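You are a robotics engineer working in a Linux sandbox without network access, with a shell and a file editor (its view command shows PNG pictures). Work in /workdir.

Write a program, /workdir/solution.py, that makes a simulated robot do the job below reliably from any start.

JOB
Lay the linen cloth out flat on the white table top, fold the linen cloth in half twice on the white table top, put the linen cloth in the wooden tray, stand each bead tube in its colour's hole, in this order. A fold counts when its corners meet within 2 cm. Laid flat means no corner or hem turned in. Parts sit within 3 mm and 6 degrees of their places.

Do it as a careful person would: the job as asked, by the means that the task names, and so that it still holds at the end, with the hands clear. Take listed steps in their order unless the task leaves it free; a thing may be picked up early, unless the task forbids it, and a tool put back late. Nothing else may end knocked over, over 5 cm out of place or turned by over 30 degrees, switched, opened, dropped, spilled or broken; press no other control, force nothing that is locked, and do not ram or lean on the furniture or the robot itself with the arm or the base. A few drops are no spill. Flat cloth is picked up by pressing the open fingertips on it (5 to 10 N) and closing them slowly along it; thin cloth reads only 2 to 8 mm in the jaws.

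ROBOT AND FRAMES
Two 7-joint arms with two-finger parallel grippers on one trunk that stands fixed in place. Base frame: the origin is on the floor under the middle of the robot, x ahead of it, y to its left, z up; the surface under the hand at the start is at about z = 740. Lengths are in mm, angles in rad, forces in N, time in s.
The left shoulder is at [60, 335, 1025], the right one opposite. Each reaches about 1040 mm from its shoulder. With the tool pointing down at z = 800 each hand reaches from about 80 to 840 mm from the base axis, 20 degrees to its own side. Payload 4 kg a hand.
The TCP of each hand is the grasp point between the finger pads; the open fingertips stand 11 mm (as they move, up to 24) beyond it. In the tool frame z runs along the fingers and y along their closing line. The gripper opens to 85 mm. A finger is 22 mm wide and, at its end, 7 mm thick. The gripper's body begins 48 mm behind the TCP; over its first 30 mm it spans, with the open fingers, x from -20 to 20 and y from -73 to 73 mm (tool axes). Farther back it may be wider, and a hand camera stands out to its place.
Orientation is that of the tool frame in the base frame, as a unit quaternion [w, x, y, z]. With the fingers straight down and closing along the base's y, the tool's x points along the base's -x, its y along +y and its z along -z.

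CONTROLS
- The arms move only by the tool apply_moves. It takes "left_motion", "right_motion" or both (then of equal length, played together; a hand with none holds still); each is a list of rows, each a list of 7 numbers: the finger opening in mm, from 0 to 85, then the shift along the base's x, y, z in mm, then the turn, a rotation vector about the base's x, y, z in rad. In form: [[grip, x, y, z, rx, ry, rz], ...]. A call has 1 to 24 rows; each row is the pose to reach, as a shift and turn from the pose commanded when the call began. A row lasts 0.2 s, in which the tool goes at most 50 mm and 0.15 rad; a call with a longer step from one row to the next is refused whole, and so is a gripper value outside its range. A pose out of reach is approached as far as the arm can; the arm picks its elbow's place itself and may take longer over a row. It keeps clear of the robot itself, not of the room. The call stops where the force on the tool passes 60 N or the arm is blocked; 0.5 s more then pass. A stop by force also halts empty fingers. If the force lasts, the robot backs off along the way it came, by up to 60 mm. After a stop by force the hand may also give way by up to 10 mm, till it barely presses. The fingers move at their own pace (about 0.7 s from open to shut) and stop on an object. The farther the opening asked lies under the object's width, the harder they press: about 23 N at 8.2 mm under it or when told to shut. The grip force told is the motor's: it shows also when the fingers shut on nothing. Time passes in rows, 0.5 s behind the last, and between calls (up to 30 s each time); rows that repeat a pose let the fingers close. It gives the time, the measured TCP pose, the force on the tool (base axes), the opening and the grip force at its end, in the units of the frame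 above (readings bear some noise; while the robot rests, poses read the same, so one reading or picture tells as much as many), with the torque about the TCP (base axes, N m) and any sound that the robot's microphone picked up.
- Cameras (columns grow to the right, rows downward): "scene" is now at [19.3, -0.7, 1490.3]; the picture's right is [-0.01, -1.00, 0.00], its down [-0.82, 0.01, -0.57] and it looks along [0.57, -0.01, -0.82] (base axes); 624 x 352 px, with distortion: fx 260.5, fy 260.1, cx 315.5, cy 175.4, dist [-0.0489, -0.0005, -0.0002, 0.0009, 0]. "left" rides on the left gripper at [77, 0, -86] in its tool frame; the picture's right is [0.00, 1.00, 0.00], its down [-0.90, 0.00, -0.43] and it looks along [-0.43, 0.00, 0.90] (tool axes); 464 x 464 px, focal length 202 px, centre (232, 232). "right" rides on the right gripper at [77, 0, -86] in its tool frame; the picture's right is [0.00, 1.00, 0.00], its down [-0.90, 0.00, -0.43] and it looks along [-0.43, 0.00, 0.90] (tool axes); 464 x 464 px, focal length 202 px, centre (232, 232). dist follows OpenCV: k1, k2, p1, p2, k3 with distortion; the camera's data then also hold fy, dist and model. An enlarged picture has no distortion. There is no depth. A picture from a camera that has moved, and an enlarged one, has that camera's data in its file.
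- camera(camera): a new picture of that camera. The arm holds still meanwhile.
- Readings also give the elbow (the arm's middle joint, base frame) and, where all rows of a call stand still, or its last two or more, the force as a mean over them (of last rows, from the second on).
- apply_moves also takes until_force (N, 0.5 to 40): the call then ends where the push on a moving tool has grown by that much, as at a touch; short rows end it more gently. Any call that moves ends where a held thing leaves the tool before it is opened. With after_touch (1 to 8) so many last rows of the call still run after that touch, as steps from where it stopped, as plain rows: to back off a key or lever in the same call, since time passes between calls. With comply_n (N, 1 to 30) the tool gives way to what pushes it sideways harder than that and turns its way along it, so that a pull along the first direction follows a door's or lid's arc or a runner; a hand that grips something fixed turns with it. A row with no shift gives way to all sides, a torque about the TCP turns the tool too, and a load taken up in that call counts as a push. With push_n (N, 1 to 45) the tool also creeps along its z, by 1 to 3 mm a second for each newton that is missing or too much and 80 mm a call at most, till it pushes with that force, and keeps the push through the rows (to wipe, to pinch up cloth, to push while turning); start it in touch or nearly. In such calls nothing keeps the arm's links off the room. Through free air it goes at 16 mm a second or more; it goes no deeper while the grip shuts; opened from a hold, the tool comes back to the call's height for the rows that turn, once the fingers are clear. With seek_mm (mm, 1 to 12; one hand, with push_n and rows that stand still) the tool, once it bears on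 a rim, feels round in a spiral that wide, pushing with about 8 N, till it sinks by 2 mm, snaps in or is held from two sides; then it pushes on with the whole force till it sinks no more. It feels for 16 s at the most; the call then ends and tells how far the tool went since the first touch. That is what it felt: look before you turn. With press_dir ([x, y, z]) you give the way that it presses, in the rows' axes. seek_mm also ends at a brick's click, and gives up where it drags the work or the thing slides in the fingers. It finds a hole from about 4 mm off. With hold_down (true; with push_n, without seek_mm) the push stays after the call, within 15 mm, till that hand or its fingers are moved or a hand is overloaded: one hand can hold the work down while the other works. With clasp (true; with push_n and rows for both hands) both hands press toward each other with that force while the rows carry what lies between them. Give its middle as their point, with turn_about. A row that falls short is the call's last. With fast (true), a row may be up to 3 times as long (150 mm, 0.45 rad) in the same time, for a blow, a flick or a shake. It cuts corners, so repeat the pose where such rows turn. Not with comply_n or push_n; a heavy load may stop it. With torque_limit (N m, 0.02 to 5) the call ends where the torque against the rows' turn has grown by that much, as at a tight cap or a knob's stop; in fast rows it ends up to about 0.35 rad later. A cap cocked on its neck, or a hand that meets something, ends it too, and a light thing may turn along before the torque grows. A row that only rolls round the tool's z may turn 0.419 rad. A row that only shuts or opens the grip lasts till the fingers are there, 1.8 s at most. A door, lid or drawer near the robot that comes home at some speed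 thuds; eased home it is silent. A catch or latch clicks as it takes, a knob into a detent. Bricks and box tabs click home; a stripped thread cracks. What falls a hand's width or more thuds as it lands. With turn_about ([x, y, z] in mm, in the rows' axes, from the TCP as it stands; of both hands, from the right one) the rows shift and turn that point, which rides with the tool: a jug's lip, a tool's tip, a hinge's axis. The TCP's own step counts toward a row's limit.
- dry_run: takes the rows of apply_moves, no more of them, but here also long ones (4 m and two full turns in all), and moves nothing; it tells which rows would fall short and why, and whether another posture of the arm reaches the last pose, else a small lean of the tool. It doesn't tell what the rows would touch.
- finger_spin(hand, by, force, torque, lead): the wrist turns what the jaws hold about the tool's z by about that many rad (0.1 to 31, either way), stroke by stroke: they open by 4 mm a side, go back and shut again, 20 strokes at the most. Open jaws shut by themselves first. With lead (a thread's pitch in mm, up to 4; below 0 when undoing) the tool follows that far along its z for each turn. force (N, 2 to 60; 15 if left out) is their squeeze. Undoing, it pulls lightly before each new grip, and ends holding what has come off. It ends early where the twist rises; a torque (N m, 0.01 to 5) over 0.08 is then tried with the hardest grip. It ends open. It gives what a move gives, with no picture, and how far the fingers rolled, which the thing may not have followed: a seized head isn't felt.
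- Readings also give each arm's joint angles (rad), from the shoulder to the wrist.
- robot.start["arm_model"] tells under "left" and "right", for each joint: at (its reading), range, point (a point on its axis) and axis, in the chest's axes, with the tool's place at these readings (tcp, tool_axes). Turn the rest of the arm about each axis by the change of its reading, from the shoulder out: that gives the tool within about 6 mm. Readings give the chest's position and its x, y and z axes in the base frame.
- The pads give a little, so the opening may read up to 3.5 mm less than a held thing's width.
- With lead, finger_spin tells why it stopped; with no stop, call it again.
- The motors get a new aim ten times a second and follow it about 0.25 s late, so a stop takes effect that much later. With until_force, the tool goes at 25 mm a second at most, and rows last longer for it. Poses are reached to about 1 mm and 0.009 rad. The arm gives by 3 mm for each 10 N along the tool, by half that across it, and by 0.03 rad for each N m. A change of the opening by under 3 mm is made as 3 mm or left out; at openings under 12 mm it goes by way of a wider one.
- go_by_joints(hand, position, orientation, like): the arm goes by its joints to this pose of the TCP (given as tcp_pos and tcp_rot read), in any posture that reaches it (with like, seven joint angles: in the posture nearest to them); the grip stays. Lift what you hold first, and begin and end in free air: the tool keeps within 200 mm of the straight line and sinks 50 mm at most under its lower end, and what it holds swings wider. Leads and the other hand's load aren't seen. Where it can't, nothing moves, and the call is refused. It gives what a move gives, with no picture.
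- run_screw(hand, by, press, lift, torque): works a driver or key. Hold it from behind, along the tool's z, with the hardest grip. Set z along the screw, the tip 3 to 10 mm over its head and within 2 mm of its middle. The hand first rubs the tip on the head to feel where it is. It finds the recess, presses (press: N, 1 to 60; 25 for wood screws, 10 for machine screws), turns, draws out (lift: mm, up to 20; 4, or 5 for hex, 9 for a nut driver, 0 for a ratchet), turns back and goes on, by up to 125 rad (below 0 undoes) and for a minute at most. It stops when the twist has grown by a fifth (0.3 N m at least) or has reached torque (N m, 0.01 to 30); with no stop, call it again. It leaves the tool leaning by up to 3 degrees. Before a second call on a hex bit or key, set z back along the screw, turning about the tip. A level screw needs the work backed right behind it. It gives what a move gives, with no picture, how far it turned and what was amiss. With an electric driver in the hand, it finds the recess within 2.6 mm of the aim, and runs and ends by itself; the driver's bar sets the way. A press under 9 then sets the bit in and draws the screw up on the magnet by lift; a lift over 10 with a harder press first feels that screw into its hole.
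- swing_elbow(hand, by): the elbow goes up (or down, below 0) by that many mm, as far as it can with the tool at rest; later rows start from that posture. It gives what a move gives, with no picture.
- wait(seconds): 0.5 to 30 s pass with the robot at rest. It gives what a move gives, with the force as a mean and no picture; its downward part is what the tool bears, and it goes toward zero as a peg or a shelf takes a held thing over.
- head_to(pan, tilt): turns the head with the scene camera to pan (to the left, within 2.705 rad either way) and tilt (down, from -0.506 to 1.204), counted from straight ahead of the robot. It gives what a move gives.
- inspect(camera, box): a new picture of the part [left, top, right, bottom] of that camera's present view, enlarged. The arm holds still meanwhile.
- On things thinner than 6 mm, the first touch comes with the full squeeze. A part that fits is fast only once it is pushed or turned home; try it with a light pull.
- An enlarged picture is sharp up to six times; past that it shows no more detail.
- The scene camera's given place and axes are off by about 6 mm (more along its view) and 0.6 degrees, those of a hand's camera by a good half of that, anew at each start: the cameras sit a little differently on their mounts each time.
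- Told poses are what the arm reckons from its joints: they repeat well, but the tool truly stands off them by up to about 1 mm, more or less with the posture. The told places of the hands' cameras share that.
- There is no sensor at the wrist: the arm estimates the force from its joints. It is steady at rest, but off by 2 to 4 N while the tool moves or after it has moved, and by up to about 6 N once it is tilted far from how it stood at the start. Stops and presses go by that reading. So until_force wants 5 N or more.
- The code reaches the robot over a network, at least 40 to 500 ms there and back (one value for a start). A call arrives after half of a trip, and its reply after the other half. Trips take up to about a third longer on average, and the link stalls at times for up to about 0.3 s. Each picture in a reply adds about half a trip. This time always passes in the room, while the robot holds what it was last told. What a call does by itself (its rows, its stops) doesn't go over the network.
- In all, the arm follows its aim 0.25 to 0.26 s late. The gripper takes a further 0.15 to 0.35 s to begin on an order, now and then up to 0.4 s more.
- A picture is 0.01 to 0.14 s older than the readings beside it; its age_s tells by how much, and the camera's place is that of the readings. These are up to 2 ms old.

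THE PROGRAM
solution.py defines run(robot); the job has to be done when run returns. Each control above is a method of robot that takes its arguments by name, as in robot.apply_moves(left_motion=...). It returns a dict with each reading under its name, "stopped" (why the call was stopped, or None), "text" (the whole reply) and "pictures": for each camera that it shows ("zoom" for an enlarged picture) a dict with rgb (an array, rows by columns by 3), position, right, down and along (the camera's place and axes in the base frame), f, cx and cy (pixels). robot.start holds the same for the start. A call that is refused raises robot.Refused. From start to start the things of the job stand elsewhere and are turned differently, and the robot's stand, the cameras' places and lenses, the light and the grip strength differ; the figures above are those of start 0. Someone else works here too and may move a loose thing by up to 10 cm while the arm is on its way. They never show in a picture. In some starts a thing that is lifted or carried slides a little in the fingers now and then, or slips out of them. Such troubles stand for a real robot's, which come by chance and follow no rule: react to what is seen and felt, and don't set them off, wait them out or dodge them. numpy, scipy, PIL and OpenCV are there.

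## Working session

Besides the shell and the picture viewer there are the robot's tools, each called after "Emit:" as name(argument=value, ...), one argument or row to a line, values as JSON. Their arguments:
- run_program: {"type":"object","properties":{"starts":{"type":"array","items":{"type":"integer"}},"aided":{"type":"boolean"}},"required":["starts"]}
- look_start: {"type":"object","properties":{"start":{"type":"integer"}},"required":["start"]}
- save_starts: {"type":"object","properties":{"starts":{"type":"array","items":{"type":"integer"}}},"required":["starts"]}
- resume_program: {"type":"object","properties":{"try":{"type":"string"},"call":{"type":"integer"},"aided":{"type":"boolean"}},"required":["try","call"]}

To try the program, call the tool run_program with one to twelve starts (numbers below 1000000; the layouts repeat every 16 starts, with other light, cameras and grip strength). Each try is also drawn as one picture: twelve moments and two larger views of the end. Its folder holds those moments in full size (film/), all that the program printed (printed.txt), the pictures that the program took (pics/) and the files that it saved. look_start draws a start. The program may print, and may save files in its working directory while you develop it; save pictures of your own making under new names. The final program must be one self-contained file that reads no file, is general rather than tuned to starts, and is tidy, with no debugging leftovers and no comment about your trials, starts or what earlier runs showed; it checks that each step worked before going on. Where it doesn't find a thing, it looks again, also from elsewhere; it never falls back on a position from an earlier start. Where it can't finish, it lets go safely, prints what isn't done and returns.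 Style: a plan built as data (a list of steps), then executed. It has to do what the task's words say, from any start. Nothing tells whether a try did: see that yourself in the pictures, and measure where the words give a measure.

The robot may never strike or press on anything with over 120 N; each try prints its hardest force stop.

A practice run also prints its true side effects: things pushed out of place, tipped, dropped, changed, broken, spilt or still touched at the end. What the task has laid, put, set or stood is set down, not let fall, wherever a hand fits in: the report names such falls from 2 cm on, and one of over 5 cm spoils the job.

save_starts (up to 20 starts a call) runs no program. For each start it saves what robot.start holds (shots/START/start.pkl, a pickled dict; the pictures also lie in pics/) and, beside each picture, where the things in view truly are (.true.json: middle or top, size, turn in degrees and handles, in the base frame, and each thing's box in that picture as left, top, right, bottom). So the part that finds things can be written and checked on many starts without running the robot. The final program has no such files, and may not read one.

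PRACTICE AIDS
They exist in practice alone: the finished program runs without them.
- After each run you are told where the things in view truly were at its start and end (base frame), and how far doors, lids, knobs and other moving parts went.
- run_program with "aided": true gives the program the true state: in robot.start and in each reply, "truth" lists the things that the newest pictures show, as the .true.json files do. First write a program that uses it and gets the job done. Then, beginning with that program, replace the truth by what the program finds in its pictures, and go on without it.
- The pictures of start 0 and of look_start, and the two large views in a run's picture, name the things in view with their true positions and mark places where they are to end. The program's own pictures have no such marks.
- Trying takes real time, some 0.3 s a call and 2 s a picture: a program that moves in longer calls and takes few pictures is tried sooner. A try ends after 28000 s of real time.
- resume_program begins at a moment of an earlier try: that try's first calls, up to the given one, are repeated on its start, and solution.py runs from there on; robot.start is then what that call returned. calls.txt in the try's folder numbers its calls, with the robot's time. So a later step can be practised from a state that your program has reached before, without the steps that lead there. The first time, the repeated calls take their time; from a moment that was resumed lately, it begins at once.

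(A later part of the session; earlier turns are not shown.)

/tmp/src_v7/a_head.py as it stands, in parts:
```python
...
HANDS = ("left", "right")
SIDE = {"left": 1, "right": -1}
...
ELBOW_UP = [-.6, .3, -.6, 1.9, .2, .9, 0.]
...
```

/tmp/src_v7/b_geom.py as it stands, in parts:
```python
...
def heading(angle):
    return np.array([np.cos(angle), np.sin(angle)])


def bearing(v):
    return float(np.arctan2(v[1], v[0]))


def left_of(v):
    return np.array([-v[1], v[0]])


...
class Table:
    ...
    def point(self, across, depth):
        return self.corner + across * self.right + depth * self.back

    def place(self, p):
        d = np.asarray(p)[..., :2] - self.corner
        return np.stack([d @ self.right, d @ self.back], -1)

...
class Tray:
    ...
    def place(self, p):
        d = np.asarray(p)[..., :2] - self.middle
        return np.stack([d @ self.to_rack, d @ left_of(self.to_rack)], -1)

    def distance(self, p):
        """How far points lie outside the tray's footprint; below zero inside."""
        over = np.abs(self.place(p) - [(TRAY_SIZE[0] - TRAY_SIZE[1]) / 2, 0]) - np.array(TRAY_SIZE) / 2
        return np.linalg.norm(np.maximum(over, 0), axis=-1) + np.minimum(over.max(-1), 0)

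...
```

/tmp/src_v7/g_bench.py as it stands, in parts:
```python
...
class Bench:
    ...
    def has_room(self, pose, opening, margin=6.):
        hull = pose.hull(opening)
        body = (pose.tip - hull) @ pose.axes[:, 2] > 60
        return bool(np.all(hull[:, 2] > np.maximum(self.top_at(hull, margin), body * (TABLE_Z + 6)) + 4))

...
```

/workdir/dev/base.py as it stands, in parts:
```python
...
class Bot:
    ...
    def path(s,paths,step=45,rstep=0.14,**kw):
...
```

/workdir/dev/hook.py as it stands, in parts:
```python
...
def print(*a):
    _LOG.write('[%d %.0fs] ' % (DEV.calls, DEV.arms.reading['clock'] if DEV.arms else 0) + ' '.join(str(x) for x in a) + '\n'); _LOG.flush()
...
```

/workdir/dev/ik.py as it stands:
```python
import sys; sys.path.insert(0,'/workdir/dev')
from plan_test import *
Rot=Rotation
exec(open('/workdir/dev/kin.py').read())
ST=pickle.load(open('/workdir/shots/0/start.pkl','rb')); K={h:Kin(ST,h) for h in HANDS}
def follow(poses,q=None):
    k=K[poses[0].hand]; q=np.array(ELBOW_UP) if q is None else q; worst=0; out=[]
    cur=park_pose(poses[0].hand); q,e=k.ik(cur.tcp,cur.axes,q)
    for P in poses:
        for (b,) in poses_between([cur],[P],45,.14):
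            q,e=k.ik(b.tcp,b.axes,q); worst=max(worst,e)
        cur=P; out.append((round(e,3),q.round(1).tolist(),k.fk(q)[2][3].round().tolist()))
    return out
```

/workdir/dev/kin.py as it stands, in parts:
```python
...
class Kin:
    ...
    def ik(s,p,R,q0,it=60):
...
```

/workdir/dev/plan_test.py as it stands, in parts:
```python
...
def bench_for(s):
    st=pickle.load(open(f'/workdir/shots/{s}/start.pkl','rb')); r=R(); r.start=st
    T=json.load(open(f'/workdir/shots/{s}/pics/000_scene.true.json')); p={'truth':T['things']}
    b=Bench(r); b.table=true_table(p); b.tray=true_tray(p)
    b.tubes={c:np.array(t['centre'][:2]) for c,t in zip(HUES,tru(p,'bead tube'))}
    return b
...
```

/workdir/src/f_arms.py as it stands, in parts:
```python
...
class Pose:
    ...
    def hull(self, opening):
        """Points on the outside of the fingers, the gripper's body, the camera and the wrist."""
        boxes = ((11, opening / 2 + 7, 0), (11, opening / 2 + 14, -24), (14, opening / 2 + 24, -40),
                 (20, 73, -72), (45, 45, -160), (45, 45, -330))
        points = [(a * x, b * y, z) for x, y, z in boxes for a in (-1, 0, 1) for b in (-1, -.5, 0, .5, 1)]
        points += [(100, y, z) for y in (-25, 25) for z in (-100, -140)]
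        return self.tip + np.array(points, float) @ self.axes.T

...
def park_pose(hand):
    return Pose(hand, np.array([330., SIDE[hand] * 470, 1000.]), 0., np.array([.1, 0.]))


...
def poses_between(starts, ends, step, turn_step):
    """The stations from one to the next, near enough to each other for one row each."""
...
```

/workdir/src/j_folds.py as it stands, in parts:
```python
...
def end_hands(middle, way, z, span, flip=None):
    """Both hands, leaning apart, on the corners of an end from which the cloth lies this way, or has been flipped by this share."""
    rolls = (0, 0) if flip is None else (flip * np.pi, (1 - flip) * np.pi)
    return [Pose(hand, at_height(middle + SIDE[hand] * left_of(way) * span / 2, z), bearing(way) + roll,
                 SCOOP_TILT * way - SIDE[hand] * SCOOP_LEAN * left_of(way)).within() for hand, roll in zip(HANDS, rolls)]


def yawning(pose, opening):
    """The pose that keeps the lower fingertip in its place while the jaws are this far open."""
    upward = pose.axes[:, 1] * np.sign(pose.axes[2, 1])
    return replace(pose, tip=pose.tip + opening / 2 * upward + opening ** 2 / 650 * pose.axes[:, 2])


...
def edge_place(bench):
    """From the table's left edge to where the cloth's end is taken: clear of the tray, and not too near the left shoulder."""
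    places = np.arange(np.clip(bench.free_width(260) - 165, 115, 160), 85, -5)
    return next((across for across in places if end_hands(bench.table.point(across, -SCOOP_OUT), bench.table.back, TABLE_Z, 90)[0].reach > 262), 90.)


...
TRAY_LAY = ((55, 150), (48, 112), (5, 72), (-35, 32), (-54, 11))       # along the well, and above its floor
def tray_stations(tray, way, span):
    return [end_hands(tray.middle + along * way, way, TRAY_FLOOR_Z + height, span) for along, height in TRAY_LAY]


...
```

View /tmp/a.png

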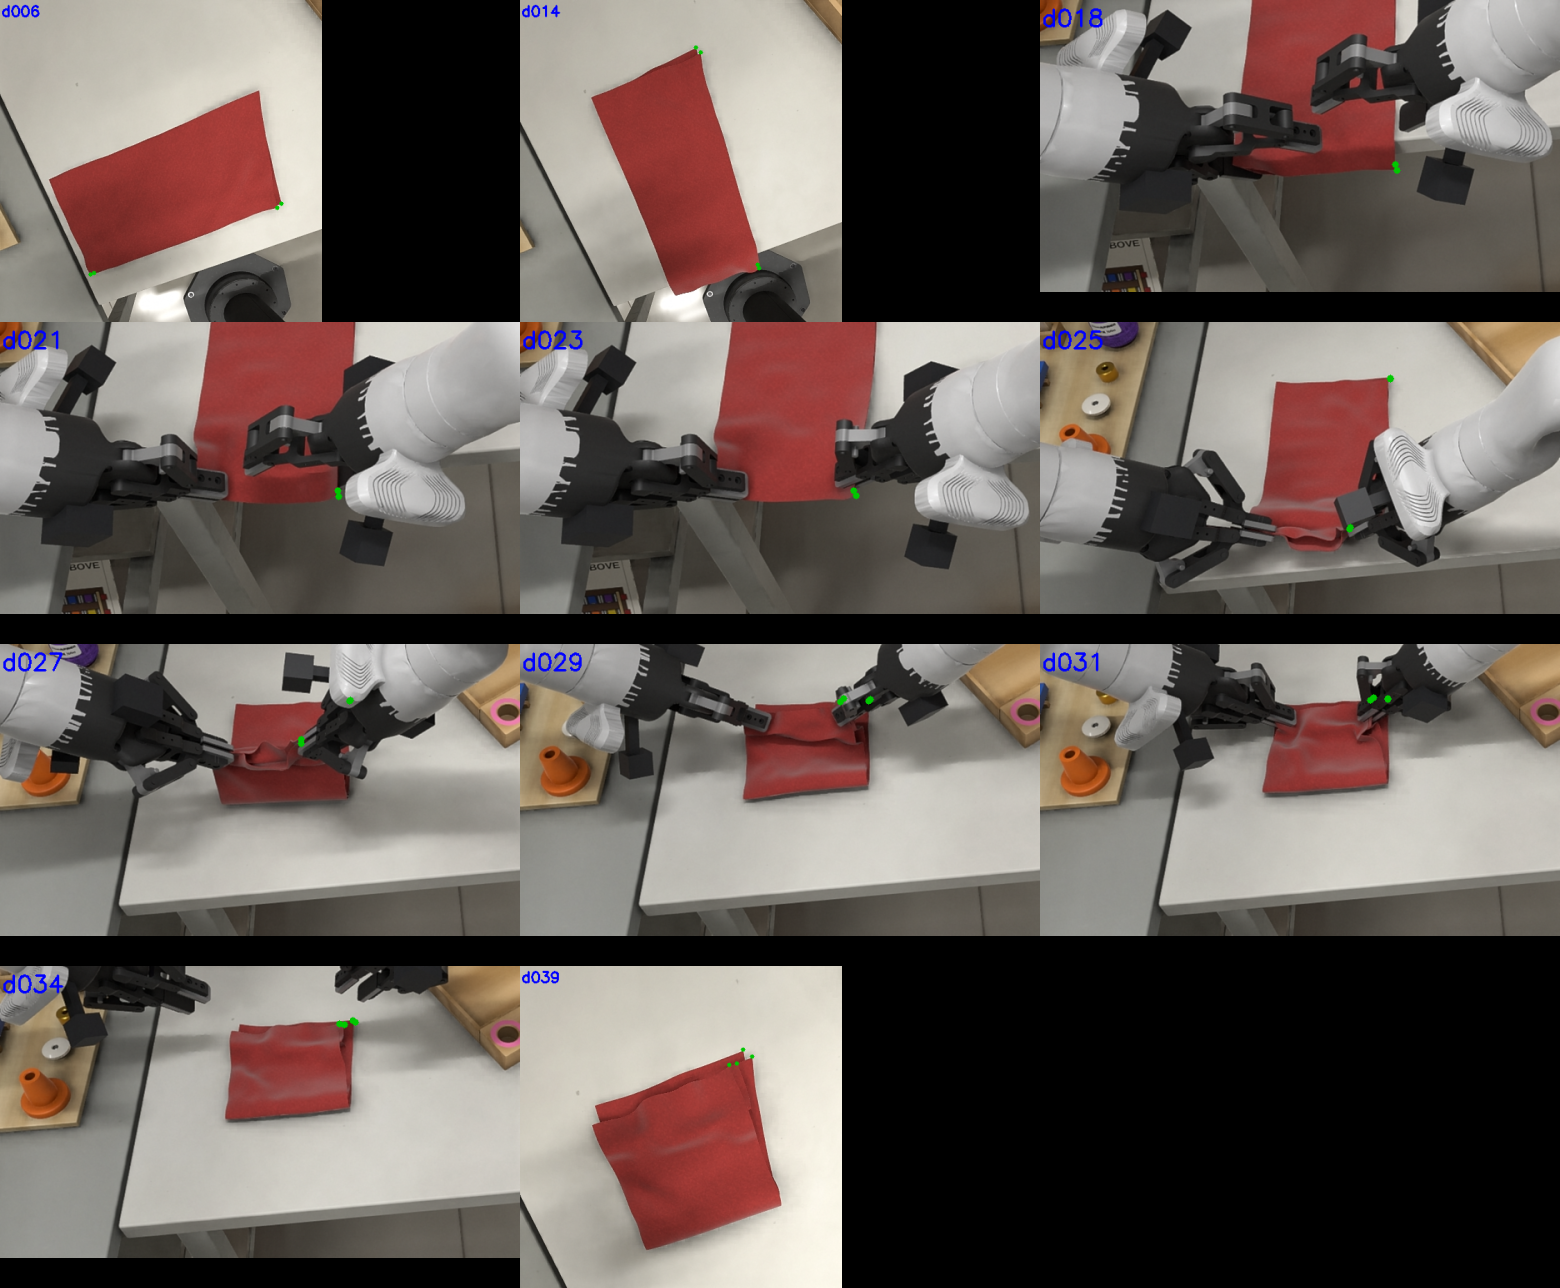

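```bash
cd /workdir; cat src/k_tubes.py
```

```text
# ---------------------------------------------------------------- the bead tubes

TUBE_HAND = "right"
HOLD_HEIGHT = 44.       # above the tube's foot
CARRY_CLEARANCE = 7.
TUBE_GRIP = 10.


def tube_pose(bench, p, foot_z, lean, opening):
    """A pose that holds a tube standing here, with that lean and with room for the fingers."""
    out = outward(TUBE_HAND, p)
    for twist in sorted(np.arange(-1.4, 1.5, .2), key=abs):
        pose = holding(p, foot_z, out + twist, lean)
        if pose.at(z=850).reach < FULL_REACH + 15 and bench.has_room(pose, opening, 2.):
            return pose
    return None


def holding(p, foot_z, yaw, lean):
    pose = Pose(TUBE_HAND, at_height(p, foot_z + HOLD_HEIGHT), yaw, lean * heading(yaw))
    return replace(pose, tip=pose.tip + 9 * pose.axes[:, 2])


def see_cap(bench, colour, p, z=CAP_Z, half=45.):
    """Middle of the cap near p, if an upright tube's cap is there at this height."""
    view = bench.arms.close_view(TUBE_HAND, around(p, z, half + 10))
    guess = spot_cap(view, colour, p, half, z=z)
    cap = None if guess is None else measure_cap(view, colour, guess, z)
    print("cap", colour, cap and (cap[0] - p, round(cap[1], 2)))  #D
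    return cap[0] if cap and abs(cap[1] - CAP_RADIUS) < 1. else None


def route(bench, start, goal):
    """A way for a tube's foot that keeps low over the open table, as points with their heights."""
    cell = 10.
    grid = np.stack(np.meshgrid(*(np.arange(-20, size + 21, cell) for size in TABLE_SIZE), indexing="ij"), -1)
    places = bench.table.point(grid[..., :1], grid[..., 1:])
    over_well = bench.tray.inside(places) > -18
    floor = np.maximum(bench.top_at(places, 27.), np.where(over_well, RACK_Z, TABLE_Z))
    toll = 1 + (floor - TABLE_Z) / 7 + 6 * over_well + 12 * ~bench.table.holds(places, 22) \
        + 30 * (np.linalg.norm(places - SHOULDER[TUBE_HAND][:2], axis=-1) > max(norm(p - SHOULDER[TUBE_HAND][:2]) for p in (start, goal)) + 25)
    first, last = (np.unravel_index(np.linalg.norm(places - p, axis=-1).argmin(), floor.shape) for p in (start, goal))
    came_from, queue = {}, [(0., last, last)]
    while first not in came_from:
        cost, here, before = heapq.heappop(queue)
        if here not in came_from:
            came_from[here] = before
            for dx, dy in np.ndindex(3, 3):
                there = (here[0] + dx - 1, here[1] + dy - 1)
                if 0 <= there[0] < floor.shape[0] and 0 <= there[1] < floor.shape[1]:
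                    heapq.heappush(queue, (cost + toll[there] * np.hypot(dx - 1, dy - 1), there, here))
    cells = [first]
    while cells[-1] != last:
        cells.append(came_from[cells[-1]])
    points = gaussian_filter1d(np.array([start, *(places[c] for c in cells), goal]), 1, axis=0, mode="nearest")
    points[0], points[-1] = start, goal
    heights = maximum_filter1d([floor[c] for c in (first, *cells, last)], 3) + CARRY_CLEARANCE
    return np.column_stack([points, heights])[sorted({*range(0, len(points), 2), len(points) - 1})]


def pick_tube(bench, colour):
    """Take the standing tube in the fingers; gives where it stands."""
    arms = bench.arms
    tube = bench.tubes.pop(colour, None)
    if tube is None:
        tube = bench.search(partial(bench.tube_in, colour=colour))
    if tube is None:
        raise Trouble(f"the {colour} tube was not found")
    needs = [level_pose(TUBE_HAND, p, CAP_Z, outward(TUBE_HAND, p)) for p in (tube, bench.tray.hole(colour))]
    if None in needs:
        raise Trouble(f"the {colour} tube is out of reach")
    lean = max(norm(pose.lean) for pose in needs)
    arms.travel(holding(tube, TABLE_Z + 60, outward(TUBE_HAND, tube), lean), opening=60)
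    tube = see_cap(bench, colour, tube)
    if tube is None:
        raise Trouble(f"the {colour} tube does not stand where it was seen")
    pose = tube_pose(bench, tube, TABLE_Z, lean, 44) or tube_pose(bench, tube, TABLE_Z, lean + .3, 36)
    if pose is None:
        raise Trouble(f"there is no room for the fingers round the {colour} tube")
    arms.move(*[pose.at(z=CAP_Z + 14)] * 2, opening=44)
    if arms.move(pose, until_force=7):
        raise Trouble(f"the fingers met something beside the {colour} tube")
    arms.grip([TUBE_HAND], TUBE_GRIP)
    if not 16 < arms.gap(TUBE_HAND) < 28:
        raise Trouble(f"the fingers did not get the {colour} tube")
    return tube


def carry_tube(bench, start, goal):
    """Take the held tube, low over the table, to just above the goal."""
    now = bench.arms.pose(TUBE_HAND)
    lean = norm(now.lean)
    end = tube_pose(bench, goal, HOLE_FLOOR_Z, lean, 34) or holding(goal, HOLE_FLOOR_Z, outward(TUBE_HAND, goal), lean)
    way = route(bench, start, goal)
    twists = np.linspace(now.twist, end.twist, len(way))
    bench.arms.move(*(holding(p, p[2], outward(TUBE_HAND, p) + twist, lean) for p, twist in zip(way, twists)), step=32)


def set_tube_down(bench):
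    """Lower the held tube till it stands, and let go of it."""
    arms = bench.arms
    now = arms.pose(TUBE_HAND)
    arms.move(now.at(z=TABLE_Z + HOLD_HEIGHT - 14), step=5, until_force=6)
    arms.grip([TUBE_HAND], 40)
    arms.rise([TUBE_HAND], 60)


def free_spot(bench, near):
    """The nearest place on the table, off the lane, with room all round for the fingers."""
    places = bench.table.point(*np.mgrid[400:TABLE_SIZE[0] - 50:10, 50:TABLE_SIZE[1] - 50:10].reshape(2, -1, 1))
    free = (bench.top_at(places, 55.) == 0) & (bench.tray.distance(places) > 0)
    reach = np.linalg.norm(places - SHOULDER[TUBE_HAND][:2], axis=1)
    return places[np.argmin(np.linalg.norm(places - near, axis=1) + 3 * np.maximum(reach - 690, 0) + 1000 * ~free)]


def clear_lane(bench):
    """Stand the tubes that are in the cloth's way aside. True if there were any."""
    limit = bench.lane() + CLOTH_SIDE / 2 + 50, 470
    in_way = [colour for colour, tube in bench.tubes.items() if np.all(bench.table.place(tube) < limit)]
    for colour in in_way:
        bench.arms.park("left")
        tube = pick_tube(bench, colour)
        spot = free_spot(bench, tube)
        carry_tube(bench, tube, spot)
        set_tube_down(bench)
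        bench.tubes[colour] = spot
    return bool(in_way)


def stand_tube(bench, colour):
    arms = bench.arms
    bench.placed.discard(colour)
    bench.look_over()
    tube = pick_tube(bench, colour)
    for _ in range(3):
        hole = bench.tray.hole(colour)
        carry_tube(bench, tube, hole)
        tube, now = hole, arms.pose(TUBE_HAND)
        ring = find_rings(arms.close_view(TUBE_HAND, around(hole, RACK_Z, 50)), hole, 45).get(colour)
        print("ring", None if ring is None else ring - hole)  #D
        if ring is not None:
            break
        bench.tray = bench.tray_in(arms.view(TUBE_HAND)) or bench.tray_in(arms.view("scene")) or bench.tray
    else:
        raise Trouble(f"the {colour} hole was not seen")
    seated = holding(ring, HOLE_FLOOR_Z, now.yaw, norm(now.lean))
    arms.move(*[hover(seated, RACK_Z - HOLE_FLOOR_Z + 6)] * 2)
    arms.move(hover(seated, -3), step=5, until_force=6)
    print("down", arms.pose(TUBE_HAND).tip - seated.tip)  #D
    if arms.pose(TUBE_HAND).tip[2] > seated.tip[2] + 12:
        arms.rows({TUBE_HAND: [[TUBE_GRIP, 0, 0, 0, 0, 0, 0]] * 3}, push_n=9, seek_mm=6, press_dir=DOWN, until_force=40)
        print("seek", arms.pose(TUBE_HAND).tip - seated.tip)  #D
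    arms.grip([TUBE_HAND], 36)
    arms.rise([TUBE_HAND], 50)
    cap = see_cap(bench, colour, ring, HOLE_FLOOR_Z + TUBE_HEIGHT)
    if cap is None or norm(cap - ring) > 3.5:
        raise Trouble(f"the {colour} tube does not sit in its hole")
    bench.placed.add(colour)
```

```bash
cd /workdir; python3 - <<'E'
p='src/f_arms.py'; s=open(p).read()
s=s.replace('''        boxes = ((11, opening / 2 + 7, 0), (11, opening / 2 + 14, -24), (14, opening / 2 + 24, -40),
                 (20, 73, -72), (45, 45, -160), (45, 45, -330))''','''        boxes = ((11, opening / 2 + 7, 0), (11, opening / 2 + 12, -24), (14, opening / 2 + 22, -40), (16, opening / 2 + 34, -54),
                 (18, opening / 3 + 48, -70), (20, opening / 8 + 63, -88), (38, 52, -120), (45, 45, -160), (45, 45, -330))''')
open(p,'w').write(s)
E
cat > /tmp/t15.py <<'E'
import sys; sys.path.insert(0,'/workdir/dev')
from ik import *
def walk(poses):
    k=K[poses[0].hand]; q=np.array(ELBOW_UP); cur=park_pose(poses[0].hand); q,e=k.ik(cur.tcp,cur.axes,q); out=[]
    for P in poses:
        for (b,) in poses_between([cur],[P],45,.14): q,e=k.ik(b.tcp,b.axes,q)
        cur=P; out.append((e,q))
    return out
for s in range(16):
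    b=bench_for(s); T=b.table; a=edge_place(b)
    print(s,'tray',b.tray.middle,T.place(b.tray.middle),'rack %.2f'%bearing(b.tray.to_rack),'tubes',[b.tray.place(t).round().tolist() for t in b.tubes.values() if b.tray.distance(t)<90])
    for k in range(4):
        way=heading(bearing(b.tray.to_rack)+k*np.pi/2)
        if way[0]<-.35: continue
        ts=tray_stations(b.tray,way,88); line=['    k',k,'way %.2f'%bearing(way)]
        for flip in (None,0.):
          for i,hand in enumerate(HANDS):
            if flip==0. and i==0: continue
            ps=[end_hands(T.point(a,-17),T.back,740,88,flip)[i]]+[end_hands(b.tray.middle+al*way,way,745+h,88,flip)[i] for al,h in TRAY_LAY]
            o=walk(ps)
            line.append('| %s e%.2f q7 %.1f q6 %.1f lean %.2f %.2f room %d reach %d'%(hand[0],max(x[0] for x in o),o[-1][1][6],max(abs(x[1][5]) for x in o),ps[-1].lean@way,-SIDE[hand]*ps[-1].lean@left_of(way),b.has_room(yawning(ps[-1],22),22,2.),ps[-1].reach))
        print(*line)
E
python3 /tmp/t15.py
```

```text
0 tray [ 578.6 -111.2] [482.5 277.7] rack 2.67 tubes [[216.0, -63.0], [229.0, 15.0], [28.0, 164.0]]
    k 2 way -0.47 | l e0.00 q7 0.3 q6 1.7 lean 0.18 0.70 room 0 reach 564 | r e0.00 q7 -1.7 q6 1.0 lean 0.18 0.70 room 0 reach 308 | r e0.00 q7 -0.1 q6 0.5 lean 0.18 0.70 room 0 reach 308
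    k 3 way 1.10 | l e0.00 q7 -1.7 q6 1.7 lean 0.18 0.70 room 0 reach 489 | r e0.00 q7 0.7 q6 1.8 lean 0.18 0.70 room 0 reach 699 | r e0.00 q7 -2.1 q6 1.8 lean 0.18 0.70 room 0 reach 699
1 tray [472.1 -67. ] [430.  112.6] rack -1.29 tubes [[205.0, -38.0], [168.0, 175.0]]
    k 0 way -1.29 | l e0.00 q7 0.9 q6 1.7 lean 0.18 0.70 room 0 reach 669 | r e0.00 q7 -1.1 q6 0.9 lean 0.18 0.70 room 0 reach 330 | r e0.00 q7 1.6 q6 0.5 lean 0.18 0.70 room 0 reach 330
    k 1 way 0.28 | l e0.00 q7 0.2 q6 0.9 lean 0.18 0.70 room 0 reach 300 | r e0.00 q7 0.1 q6 0.8 lean 0.18 0.70 room 0 reach 378 | r e0.00 q7 -1.6 q6 1.1 lean 0.18 0.70 room 0 reach 378
    k 2 way 1.85 | l e0.00 q7 -0.6 q6 1.6 lean 0.18 0.70 room 0 reach 609 | r e0.00 q7 1.3 q6 1.9 lean 0.19 0.62 room 1 reach 707 | r e0.00 q7 -1.5 q6 2.0 lean 0.19 0.62 room 1 reach 707
2 tray [524.1 109.7] [415.1 133.2] rack -0.66 tubes []
    k 0 way -0.66 | l e0.00 q7 0.7 q6 1.7 lean 0.18 0.70 room 0 reach 539 | r e0.00 q7 -2.4 q6 0.6 lean 0.18 0.70 room 0 reach 379 | r e0.00 q7 -0.5 q6 0.8 lean 0.18 0.70 room 0 reach 379
    k 1 way 0.91 | l e0.00 q7 -0.7 q6 1.7 lean 0.18 0.70 room 0 reach 247 | r e0.00 q7 0.2 q6 1.5 lean 0.18 0.70 room 0 reach 632 | r e0.00 q7 -2.5 q6 1.5 lean 0.18 0.70 room 0 reach 632
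3 tray [ 729.7 -102.1] [415.1 319.2] rack -2.60 tubes [[121.0, 147.0], [81.0, 179.0]]
    k 1 way -1.03 | l e0.00 q7 0.9 q6 1.1 lean 0.63 0.44 room 1 reach 708 | r e0.00 q7 -0.6 q6 0.5 lean 0.18 0.70 room 0 reach 438 | r e0.00 q7 1.7 q6 0.5 lean 0.18 0.70 room 0 reach 438
    k 2 way 0.54 | l e0.00 q7 -0.0 q6 0.5 lean 0.18 0.70 room 0 reach 520 | r e0.00 q7 0.5 q6 1.4 lean 0.20 0.69 room 0 reach 704 | r e0.00 q7 -2.3 q6 1.6 lean 0.20 0.69 room 0 reach 704
4 tray [669.7 -53.9] [416.9 310.2] rack -1.83 tubes [[190.0, -132.0], [203.0, 124.0], [229.0, -50.0]]
    k 0 way -1.83 | l e0.00 q7 1.5 q6 1.2 lean 0.36 -0.10 room 1 reach 703 | r e0.00 q7 -2.2 q6 0.8 lean 0.18 0.70 room 0 reach 597 | r e0.00 q7 0.6 q6 0.7 lean 0.18 0.70 room 0 reach 597
    k 1 way -0.26 | l e0.00 q7 0.5 q6 1.2 lean 0.18 0.70 room 0 reach 582 | r e0.00 q7 -0.3 q6 0.5 lean 0.18 0.70 room 0 reach 442 | r e0.00 q7 1.9 q6 0.7 lean 0.18 0.70 room 0 reach 442
    k 2 way 1.31 | l e0.00 q7 -0.2 q6 1.2 lean 0.18 0.70 room 0 reach 541 | r e0.00 q7 1.0 q6 1.5 lean 0.42 0.33 room 1 reach 708 | r e0.00 q7 -1.8 q6 1.5 lean 0.42 0.33 room 1 reach 708
5 tray [ 706.1 -141. ] [413.5 388.9] rack 2.44 tubes []
    k 2 way -0.70 | l e0.00 q7 0.5 q6 1.7 lean 0.36 0.68 room 0 reach 705 | r e0.00 q7 -1.9 q6 0.7 lean 0.18 0.70 room 0 reach 403 | r e0.00 q7 0.0 q6 0.5 lean 0.18 0.70 room 0 reach 403
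    k 3 way 0.87 | l e0.00 q7 -1.4 q6 1.7 lean 0.18 0.70 room 0 reach 546 | r e0.00 q7 0.7 q6 1.6 lean 0.37 0.55 room 1 reach 706 | r e0.00 q7 -2.2 q6 1.5 lean 0.37 0.55 room 1 reach 706
6 tray [ 685.  -103.2] [466.2 275.5] rack 0.05 tubes [[85.0, -159.0], [18.0, -168.0]]
    k 0 way 0.05 | l e0.00 q7 0.3 q6 0.8 lean 0.18 0.70 room 0 reach 536 | r e0.00 q7 0.1 q6 1.0 lean 0.18 0.70 room 0 reach 530 | r e0.00 q7 -2.1 q6 1.3 lean 0.18 0.70 room 0 reach 530
    k 1 way 1.62 | l e0.00 q7 -0.0 q6 1.2 lean 0.18 0.70 room 0 reach 673 | r e0.00 q7 1.3 q6 1.4 lean 0.31 0.07 room 1 reach 707 | r e0.00 q7 -1.5 q6 1.5 lean 0.31 0.07 room 1 reach 707
    k 3 way -1.52 | l e0.00 q7 1.3 q6 1.2 lean 0.58 0.08 room 1 reach 709 | r e0.00 q7 -1.4 q6 0.4 lean 0.18 0.70 room 0 reach 488 | r e0.00 q7 1.0 q6 0.4 lean 0.18 0.70 room 0 reach 488
7 tray [521.9 -58.9] [421.9 162.4] rack -0.56 tubes [[161.0, -142.0]]
    k 0 way -0.56 | l e0.00 q7 0.7 q6 1.1 lean 0.18 0.70 room 0 reach 519 | r e0.00 q7 -0.6 q6 0.8 lean 0.18 0.70 room 0 reach 260 | r e0.00 q7 1.9 q6 0.8 lean 0.18 0.70 room 0 reach 260
    k 1 way 1.01 | l e0.00 q7 -0.5 q6 1.4 lean 0.18 0.70 room 0 reach 396 | r e0.00 q7 0.6 q6 1.7 lean 0.18 0.70 room 0 reach 624 | r e0.00 q7 -1.9 q6 1.8 lean 0.18 0.70 room 0 reach 624
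8 tray [590.1 -43. ] [456.  180.6] rack 1.17 tubes [[-102.0, -180.0]]
    k 0 way 1.17 | l e0.00 q7 -0.4 q6 1.2 lean 0.18 0.70 room 0 reach 453 | r e0.00 q7 0.8 q6 1.7 lean 0.24 0.64 room 1 reach 708 | r e0.00 q7 -2.0 q6 1.7 lean 0.24 0.64 room 1 reach 708
    k 3 way -0.40 | l e0.00 q7 0.5 q6 1.1 lean 0.18 0.70 room 0 reach 539 | r e0.00 q7 -0.6 q6 0.4 lean 0.18 0.70 room 0 reach 343 | r e0.00 q7 1.7 q6 0.6 lean 0.18 0.70 room 0 reach 343
9 tray [619.  -59.4] [422.4 159.5] rack 0.03 tubes [[-12.0, -180.0], [-99.0, -168.0]]
    k 0 way 0.03 | l e0.00 q7 0.3 q6 0.7 lean 0.18 0.70 room 0 reach 463 | r e0.00 q7 -0.0 q6 0.8 lean 0.18 0.70 room 0 reach 459 | r e0.00 q7 -2.0 q6 1.1 lean 0.18 0.70 room 0 reach 459
    k 1 way 1.61 | l e0.00 q7 -0.3 q6 1.1 lean 0.18 0.70 room 0 reach 596 | r e0.00 q7 1.2 q6 1.6 lean 0.32 0.26 room 1 reach 705 | r e0.00 q7 -1.6 q6 1.6 lean 0.32 0.26 room 1 reach 705
    k 3 way -1.54 | l e0.00 q7 1.2 q6 1.4 lean 0.45 0.26 room 1 reach 704 | r e0.00 q7 -1.7 q6 0.3 lean 0.18 0.70 room 0 reach 479 | r e0.00 q7 0.8 q6 0.3 lean 0.18 0.70 room 0 reach 479
10 tray [716.1 -61.2] [424.2 356.6] rack 2.88 tubes []
    k 1 way -1.83 | l e0.00 q7 1.5 q6 1.1 lean 0.37 -0.24 room 1 reach 704 | r e0.00 q7 -2.2 q6 0.8 lean 0.18 0.70 room 0 reach 623 | r e0.00 q7 0.6 q6 0.7 lean 0.18 0.70 room 0 reach 623
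    k 2 way -0.26 | l e0.00 q7 0.4 q6 1.1 lean 0.18 0.70 room 0 reach 629 | r e0.00 q7 -0.3 q6 0.7 lean 0.18 0.70 room 0 reach 487 | r e0.00 q7 2.0 q6 0.8 lean 0.18 0.70 room 0 reach 487
    k 3 way 1.31 | l e0.00 q7 -0.1 q6 1.1 lean 0.18 0.70 room 0 reach 577 | r e0.00 q7 1.1 q6 1.3 lean 0.50 0.19 room 1 reach 703 | r e0.00 q7 -1.7 q6 1.4 lean 0.50 0.19 room 1 reach 703
11 tray [ 740.6 -134. ] [447.  380.1] rack -2.90 tubes [[120.0, 158.0]]
    k 1 way -1.33 | l e0.00 q7 1.3 q6 1.0 lean 0.76 0.09 room 1 reach 705 | r e0.00 q7 -0.8 q6 0.5 lean 0.18 0.70 room 0 reach 472 | r e0.00 q7 1.5 q6 0.5 lean 0.18 0.70 room 0 reach 472
    k 2 way 0.24 | l e0.00 q7 0.2 q6 0.8 lean 0.18 0.70 room 0 reach 568 | r e0.00 q7 0.2 q6 1.3 lean 0.18 0.70 room 0 reach 641 | r e0.00 q7 -2.3 q6 1.5 lean 0.18 0.70 room 0 reach 641
    k 3 way 1.82 | l e0.00 q7 -0.2 q6 1.5 lean -0.04 0.87 room 0 reach 707 | r e0.00 q7 1.5 q6 1.3 lean 0.15 -0.16 room 1 reach 706 | r e0.00 q7 -1.3 q6 1.4 lean 0.15 -0.16 room 1 reach 706
12 tray [ 502.  -189.2] [452.2 141.5] rack 0.05 tubes [[-28.0, -161.0], [74.0, -160.0]]
    k 0 way 0.05 | l e0.00 q7 0.5 q6 0.4 lean 0.18 0.70 room 0 reach 420 | r e0.00 q7 0.2 q6 0.8 lean 0.18 0.70 room 0 reach 366 | r e0.00 q7 -1.6 q6 1.1 lean 0.18 0.70 room 0 reach 366
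    k 1 way 1.62 | l e0.00 q7 -0.3 q6 1.7 lean 0.18 0.70 room 0 reach 674 | r e0.00 q7 1.3 q6 2.0 lean 0.18 0.70 room 0 reach 707 | r e0.02 q7 -1.5 q6 2.0 lean 0.18 0.70 room 0 reach 707
    k 3 way -1.52 | l e0.00 q7 1.0 q6 1.4 lean 0.41 0.48 room 1 reach 708 | r e0.00 q7 -1.2 q6 1.0 lean 0.18 0.70 room 0 reach 300 | r e0.04 q7 1.6 q6 0.6 lean 0.18 0.70 room 0 reach 300
13 tray [435.1  54.8] [516.8 109.1] rack 0.66 tubes [[-131.0, -37.0], [215.0, -122.0]]
    k 0 way 0.66 | l e0.26 q7 -0.5 q6 1.7 lean 0.18 0.70 room 0 reach 195 | r e0.00 q7 -0.3 q6 1.1 lean 0.18 0.70 room 0 reach 464 | r e0.00 q7 -2.4 q6 1.0 lean 0.18 0.70 room 0 reach 464
    k 3 way -0.91 | l e0.00 q7 0.7 q6 1.7 lean 0.18 0.70 room 0 reach 512 | r e0.00 q7 -3.0 q6 0.5 lean 0.18 0.70 room 0 reach 334 | r e0.00 q7 -1.0 q6 0.9 lean 0.18 0.70 room 0 reach 334
14 tray [ 654.9 -142. ] [405.  294.4] rack -1.48 tubes [[205.0, 20.0], [169.0, -146.0], [230.0, -89.0]]
    k 0 way -1.48 | l e0.00 q7 1.2 q6 1.2 lean 0.60 0.17 room 1 reach 707 | r e0.00 q7 -0.9 q6 0.6 lean 0.18 0.70 room 0 reach 431 | r e0.00 q7 1.5 q6 0.6 lean 0.18 0.70 room 0 reach 431
    k 1 way 0.09 | l e0.00 q7 0.4 q6 0.7 lean 0.18 0.70 room 0 reach 518 | r e0.00 q7 0.2 q6 1.1 lean 0.18 0.70 room 0 reach 514 | r e0.00 q7 -2.0 q6 1.3 lean 0.18 0.70 room 0 reach 514
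    k 2 way 1.66 | l e0.00 q7 -0.0 q6 1.5 lean 0.18 0.70 room 0 reach 700 | r e0.00 q7 1.4 q6 1.6 lean 0.25 0.16 room 1 reach 709 | r e0.00 q7 -1.4 q6 1.6 lean 0.25 0.16 room 1 reach 709
15 tray [625.3  12.7] [400.3 215.8] rack -1.80 tubes [[218.0, -102.0], [220.0, -18.0]]
    k 0 way -1.80 | l e0.00 q7 1.4 q6 1.4 lean 0.30 0.11 room 1 reach 706 | r e0.00 q7 -2.5 q6 0.9 lean 0.18 0.70 room 0 reach 614 | r e0.00 q7 0.2 q6 0.8 lean 0.18 0.70 room 0 reach 614
    k 1 way -0.23 | l e0.00 q7 0.5 q6 1.0 lean 0.18 0.70 room 0 reach 519 | r e0.00 q7 -0.5 q6 0.4 lean 0.18 0.70 room 0 reach 419 | r e0.00 q7 1.6 q6 0.6 lean 0.18 0.70 room 0 reach 419
    k 2 way 1.34 | l e0.00 q7 -0.5 q6 1.1 lean 0.18 0.70 room 0 reach 470 | r e0.00 q7 0.9 q6 1.5 lean 0.40 0.42 room 1 reach 708 | r e0.00 q7 -1.9 q6 1.5 lean 0.40 0.42 room 1 reach 708
```

```bash
cd /workdir; for d in runs/062_start*; do echo "== $d"; grep -E "left the fingers|came up empty|ridge|tent|frame|STEP fold" $d/log.txt | cut -c1-170 | head -9; done | head -120; cat runs/045_start19/calls.txt | sed -n 70,100p | cut -c1-90
```

```text
== runs/062_start32
[113 267s] STEP fold the cloth in half
[120 286s]   tent [1.7, 2.0] seen [[106.0, 106.0], [102.0, 102.0]] true [ 105.6 -103.  -102.2  102.9] [-132.3 -132.3  138.5  139.2]
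[128 308s]   frame [282.5 139.7 279.1 124.2] fill 1.00 split 0 {'10': 13, '32': 10}
[128 308s] STEP fold the cloth in half again
[128 308s]   frame [282.5 139.7 279.1 124.2] fill 1.00 split 0 {'10': 13, '32': 10}
[135 331s]   frame [282.2 139.8 283.4 124.9] fill 1.00 split 0 {'10': 13, '32': 9}
[145 358s]   tent [3.9, 3.1] seen [[88.0, 85.0]] true [-88.4 -69.9  81.2  85.8] [62.7 70.7 68.1 61.8]
[153 381s]   frame [139.8 149.5 138.5 142.1] fill 0.97 split 0 {'10': 19, '20': 18, '21': 14, '30': 4, '31': 19, '32': 19}
[153 381s]   frame [139.8 149.5 138.5 142.1] fill 0.97 split 0 {'10': 19, '20': 18, '21': 14, '30': 4, '31': 19, '32': 19}
== runs/062_start33
[92 212s] STEP fold the cloth in half
[99 230s]   tent [2.0, 2.0] seen [[100.0, 102.0], [104.0, 100.0]] true [-101.  -101.6  100.5  101. ] [-134.2  133.8  139.  -134. ]
[107 251s]   frame [278.9 139.  284.6 138.9] fill 0.98 split 0 {'21': 11, '30': 7}
[107 251s] STEP fold the cloth in half again
[107 251s]   frame [278.9 139.  284.6 138.9] fill 0.98 split 0 {'21': 11, '30': 7}
[114 273s]   frame [279.2 139.4 283.9 138.4] fill 0.98 split 0 {'21': 9, '30': 7}
[124 305s]   tent [3.2, 3.2] seen [[88.0, 91.0]] true [-75.3  71.   91.7 -87.5] [82.5 72.4 66.7 70. ]
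[132 328s]   frame [152.2 147.  136.8 142.5] fill 0.96 split 0 {'10': 15, '20': 23, '21': 18, '30': 20, '31': 17, '32': 2}
[132 328s]   frame [152.2 147.  136.8 142.5] fill 0.96 split 0 {'10': 15, '20': 23, '21': 18, '30': 20, '31': 17, '32': 2}
== runs/062_start34
[35 74s] TROUBLE the pinch came up empty
[225 556s] TROUBLE the pinch came up empty
== runs/062_start35
[37 78s] TROUBLE what was held has left the fingers
[145 326s] STEP fold the cloth in half
[152 344s]   tent [2.0, 2.4] seen [[96.0, 103.0], [104.0, 100.0]] true [  93.7  102.3 -101.  -104.8] [-139.9  131.8  133.8 -134.7]
[160 366s]   frame [278.7 138.  280.5 137.2] fill 0.98 split 0 {'21': 3, '30': 8}
[160 366s] STEP fold the cloth in half again
[160 366s]   frame [278.7 138.  280.5 137.2] fill 0.98 split 0 {'21': 3, '30': 8}
[167 386s]   frame [278.  137.5 282.1 136.9] fill 0.98 split 0 {'21': 4, '30': 8}
[177 413s]   tent [3.6, 2.8] seen [[103.0, 75.0]] true [-103.1   74.    76.5  -87.5] [48.9 67.5 69.5 61.3]
[184 424s] Could not fold the cloth in half again: the ridge did not run across the cloth's middle.
== runs/062_start36
[189 524s] TROUBLE the pinch came up empty
[235 642s] STEP fold the cloth in half
[242 663s]   tent [2.1, 2.1] seen [[98.0, 97.0], [100.0, 101.0]] true [  96.2   99.2  -86.9 -100.3] [-138.6  132.1  127.4 -136.9]
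[250 689s]   frame [279.5 136.  283.8 136.1] fill 0.99 split 0 {'21': 24, '30': 3}
[250 689s] STEP fold the cloth in half again
[250 689s]   frame [279.5 136.  283.8 136.1] fill 0.99 split 0 {'21': 24, '30': 3}
[257 712s]   frame [280.7 136.3 281.9 136.8] fill 0.99 split 0 {'21': 23, '30': 4}
== runs/062_start37
[200 491s] TROUBLE what was held has left the fingers
== runs/062_start38
[124 295s] STEP fold the cloth in half
[131 313s]   tent [2.0, 2.0] seen [[94.0, 101.0], [101.0, 103.0]] true [-100.8 -100.3  102.2   95.3] [-136.5  137.9  132.1 -134.5]
[139 334s]   frame [278.  138.2 282.6 138.3] fill 0.98 split 0 {'21': 4, '30': 5}
[139 334s] STEP fold the cloth in half again
[139 334s]   frame [278.  138.2 282.6 138.3] fill 0.98 split 0 {'21': 4, '30': 5}
[146 356s]   frame [279.2 138.9 282.6 138.3] fill 0.97 split 0 {'21': 5, '30': 4}
[156 386s]   tent [3.6, 4.0] seen [[77.0, 88.0]] true [-75.2  85.7  86.1 -74.2] [69.8 64.5 63.6 64.9]
[163 397s] Could not fold the cloth in half again: the ridge did not run across the cloth's middle.
[165 405s] STEP fold the cloth in half again
== runs/062_start40
[126 336s] STEP fold the cloth in half
[133 357s]   tent [1.9, 1.9] seen [[104.0, 103.0], [105.0, 101.0]] true [ 103.9 -100.1 -101.4  101.6] [-134.4 -131.9  140.1  140.6]
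[141 381s]   frame [282.  138.1 280.4 137.1] fill 0.98 split 0 {'10': 9, '32': 1}
[141 381s] STEP fold the cloth in half again
[141 381s]   frame [282.  138.1 280.4 137.1] fill 0.98 split 0 {'10': 9, '32': 1}
[148 406s]   frame [282.3 137.9 282.2 138.1] fill 0.98 split 0 {'10': 10, '32': 3}
[158 434s]   tent [7.7, 3.1] seen [[83.0, 94.0]] true [-78.5 -70.   91.2  89.8] [82.7 84.1 68.8 67.4]
[165 446s] Could not fold the cloth in half again: the ridge did not run across the cloth's middle.
[167 456s] STEP fold the cloth in half again
== runs/062_start41
[157 364s] STEP fold the cloth in half
[164 383s]   tent [2.0, 2.0] seen [[105.0, 106.0], [107.0, 104.0]] true [-104.8   97.4  102.7 -103.4] [ 133.3  129.3 -136.6 -134.8]
[172 404s]   frame [276.  139.  281.1 138.1] fill 0.98 split 0 {'10': 5, '32': 3}
[172 404s] STEP fold the cloth in half again
[172 404s]   frame [276.  139.  281.1 138.1] fill 0.98 split 0 {'10': 5, '32': 3}
[179 425s]   frame [277.9 138.  282.  138.4] fill 0.97 split 0 {'10': 5, '32': 4}
[189 453s]   tent [3.6, 4.0] seen [[76.0, 72.0]] true [ 71.9  70.9 -73.1 -71.1] [66.2 65.2 68.6 69.6]
[197 476s]   frame [144.9 139.6 139.6 140.8] fill 0.97 split 0 {'10': 5, '20': 13, '21': 13, '30': 13, '31': 13, '32': 1}
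[197 476s]   frame [144.9 139.6 139.6 140.8] fill 0.97 split 0 {'10': 5, '20': 13, '21': 13, '30': 13, '31': 13, '32': 1}
== runs/062_start44
[178 416s] STEP fold the cloth in half
[185 434s]   tent [2.2, 2.2] seen [[99.0, 103.0], [102.0, 102.0]] true [  97.    99.9 -100.1  -98. ] [ 134.5 -136.5 -135.7  132.3]
[193 455s]   frame [277.3 136.9 280.  137.9] fill 0.99 split 0 {'21': 5, '30': 6}
[193 455s] STEP fold the cloth in half again
[193 455s]   frame [277.3 136.9 280.  137.9] fill 0.99 split 0 {'21': 5, '30': 6}
[201 474s]   frame [277.6 137.1 281.2 138. ] fill 0.98 split 0 {'21': 5, '30': 6}
[206 489s] Could not fold the cloth in half again: what was held has left the fingers.
[209 506s] STEP fold the cloth in half again
[212 512s]   frame [257.9 135.5 254.6 137.1] fill 0.99 split 0 {'21': 7, '30': 5}
== runs/062_start45
[137 330s] STEP fold the cloth in half
[144 353s]   tent [2.4, 2.0] seen [[104.0, 104.0], [103.0, 103.0]] true [-105.3  100.9  101.7 -106.1] [ 142.6  134.6 -125.  -131.9]
[152 375s]   frame [278.6 138.9 280.7 137.9] fill 0.98 split 0 {'10': 5, '32': 5}
[152 375s] STEP fold the cloth in half again
[152 375s]   frame [278.6 138.9 280.7 137.9] fill 0.98 split 0 {'10': 5, '32': 5}
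[160 400s]   frame [277.8 138.3 280.3 138.4] fill 0.97 split 0 {'10': 4, '32': 5}
[170 427s]   tent [2.8, 3.6] seen [[84.0, 81.0]] true [ 78.9  75.8 -84.2 -76.2] [69.2 68.2 57.4 65.4]
[178 450s]   frame [150.  154.2 138.8 136.9] fill 0.93 split 36 {'10': 5, '20': 40, '21': 35, '30': 9, '31': 4, '32': 32}
== runs/062_start47
[54 116s] TROUBLE the pinch came up empty
[94 209s] STEP fold the cloth in half
[101 228s]   tent [2.0, 2.0] seen [[103.0, 107.0], [97.0, 106.0]] true [ 100.  -102.8  -97.8  103.2] [-138.6 -129.1  138.9  135.4]
[109 249s]   frame [277.1 140.1 283.8 138.9] fill 0.97 split 0 {'10': 13, '32': 6}
[109 249s] STEP fold the cloth in half again
[109 249s]   frame [277.1 140.1 283.8 138.9] fill 0.97 split 0 {'10': 13, '32': 6}
[116 272s]   frame [279.9 139.7 283.6 139.5] fill 0.98 split 0 {'10': 13, '32': 5}
[126 298s]   tent [2.3, 2.9] seen [[86.0, 88.0]] true [-89.7 -72.4  85.   86.8] [57.2 61.4 61.2 58.5]
[134 320s]   frame [153.  147.9 133.5 141.6] fill 0.96 split 30 {'10': 32, '20': 10, '21': 25, '30': 6, '31': 30, '32': 6}
70 180.7 s apply_moves
71 185.5 s apply_moves
72 187.0 s apply_moves
73 191.2 s apply_moves
74 192.3 s apply_moves
75 196.8 s apply_moves
76 197.1 s inspect
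77 201.7 s apply_moves
78 201.9 s inspect
79 202.3 s camera
80 205.8 s apply_moves
81 206.0 s inspect
82 207.8 s inspect
83 211.7 s apply_moves
84 211.9 s inspect
85 217.5 s apply_moves
86 219.1 s apply_moves
87 227.0 s apply_moves
88 228.2 s apply_moves
89 229.3 s apply_moves
90 229.6 s inspect
91 230.0 s inspect
92 233.1 s apply_moves
93 236.9 s apply_moves
94 238.2 s apply_moves
95 240.6 s apply_moves
96 245.4 s apply_moves
97 245.6 s inspect
98 250.3 s apply_moves
99 250.6 s inspect
100 259.0 s apply_moves
```

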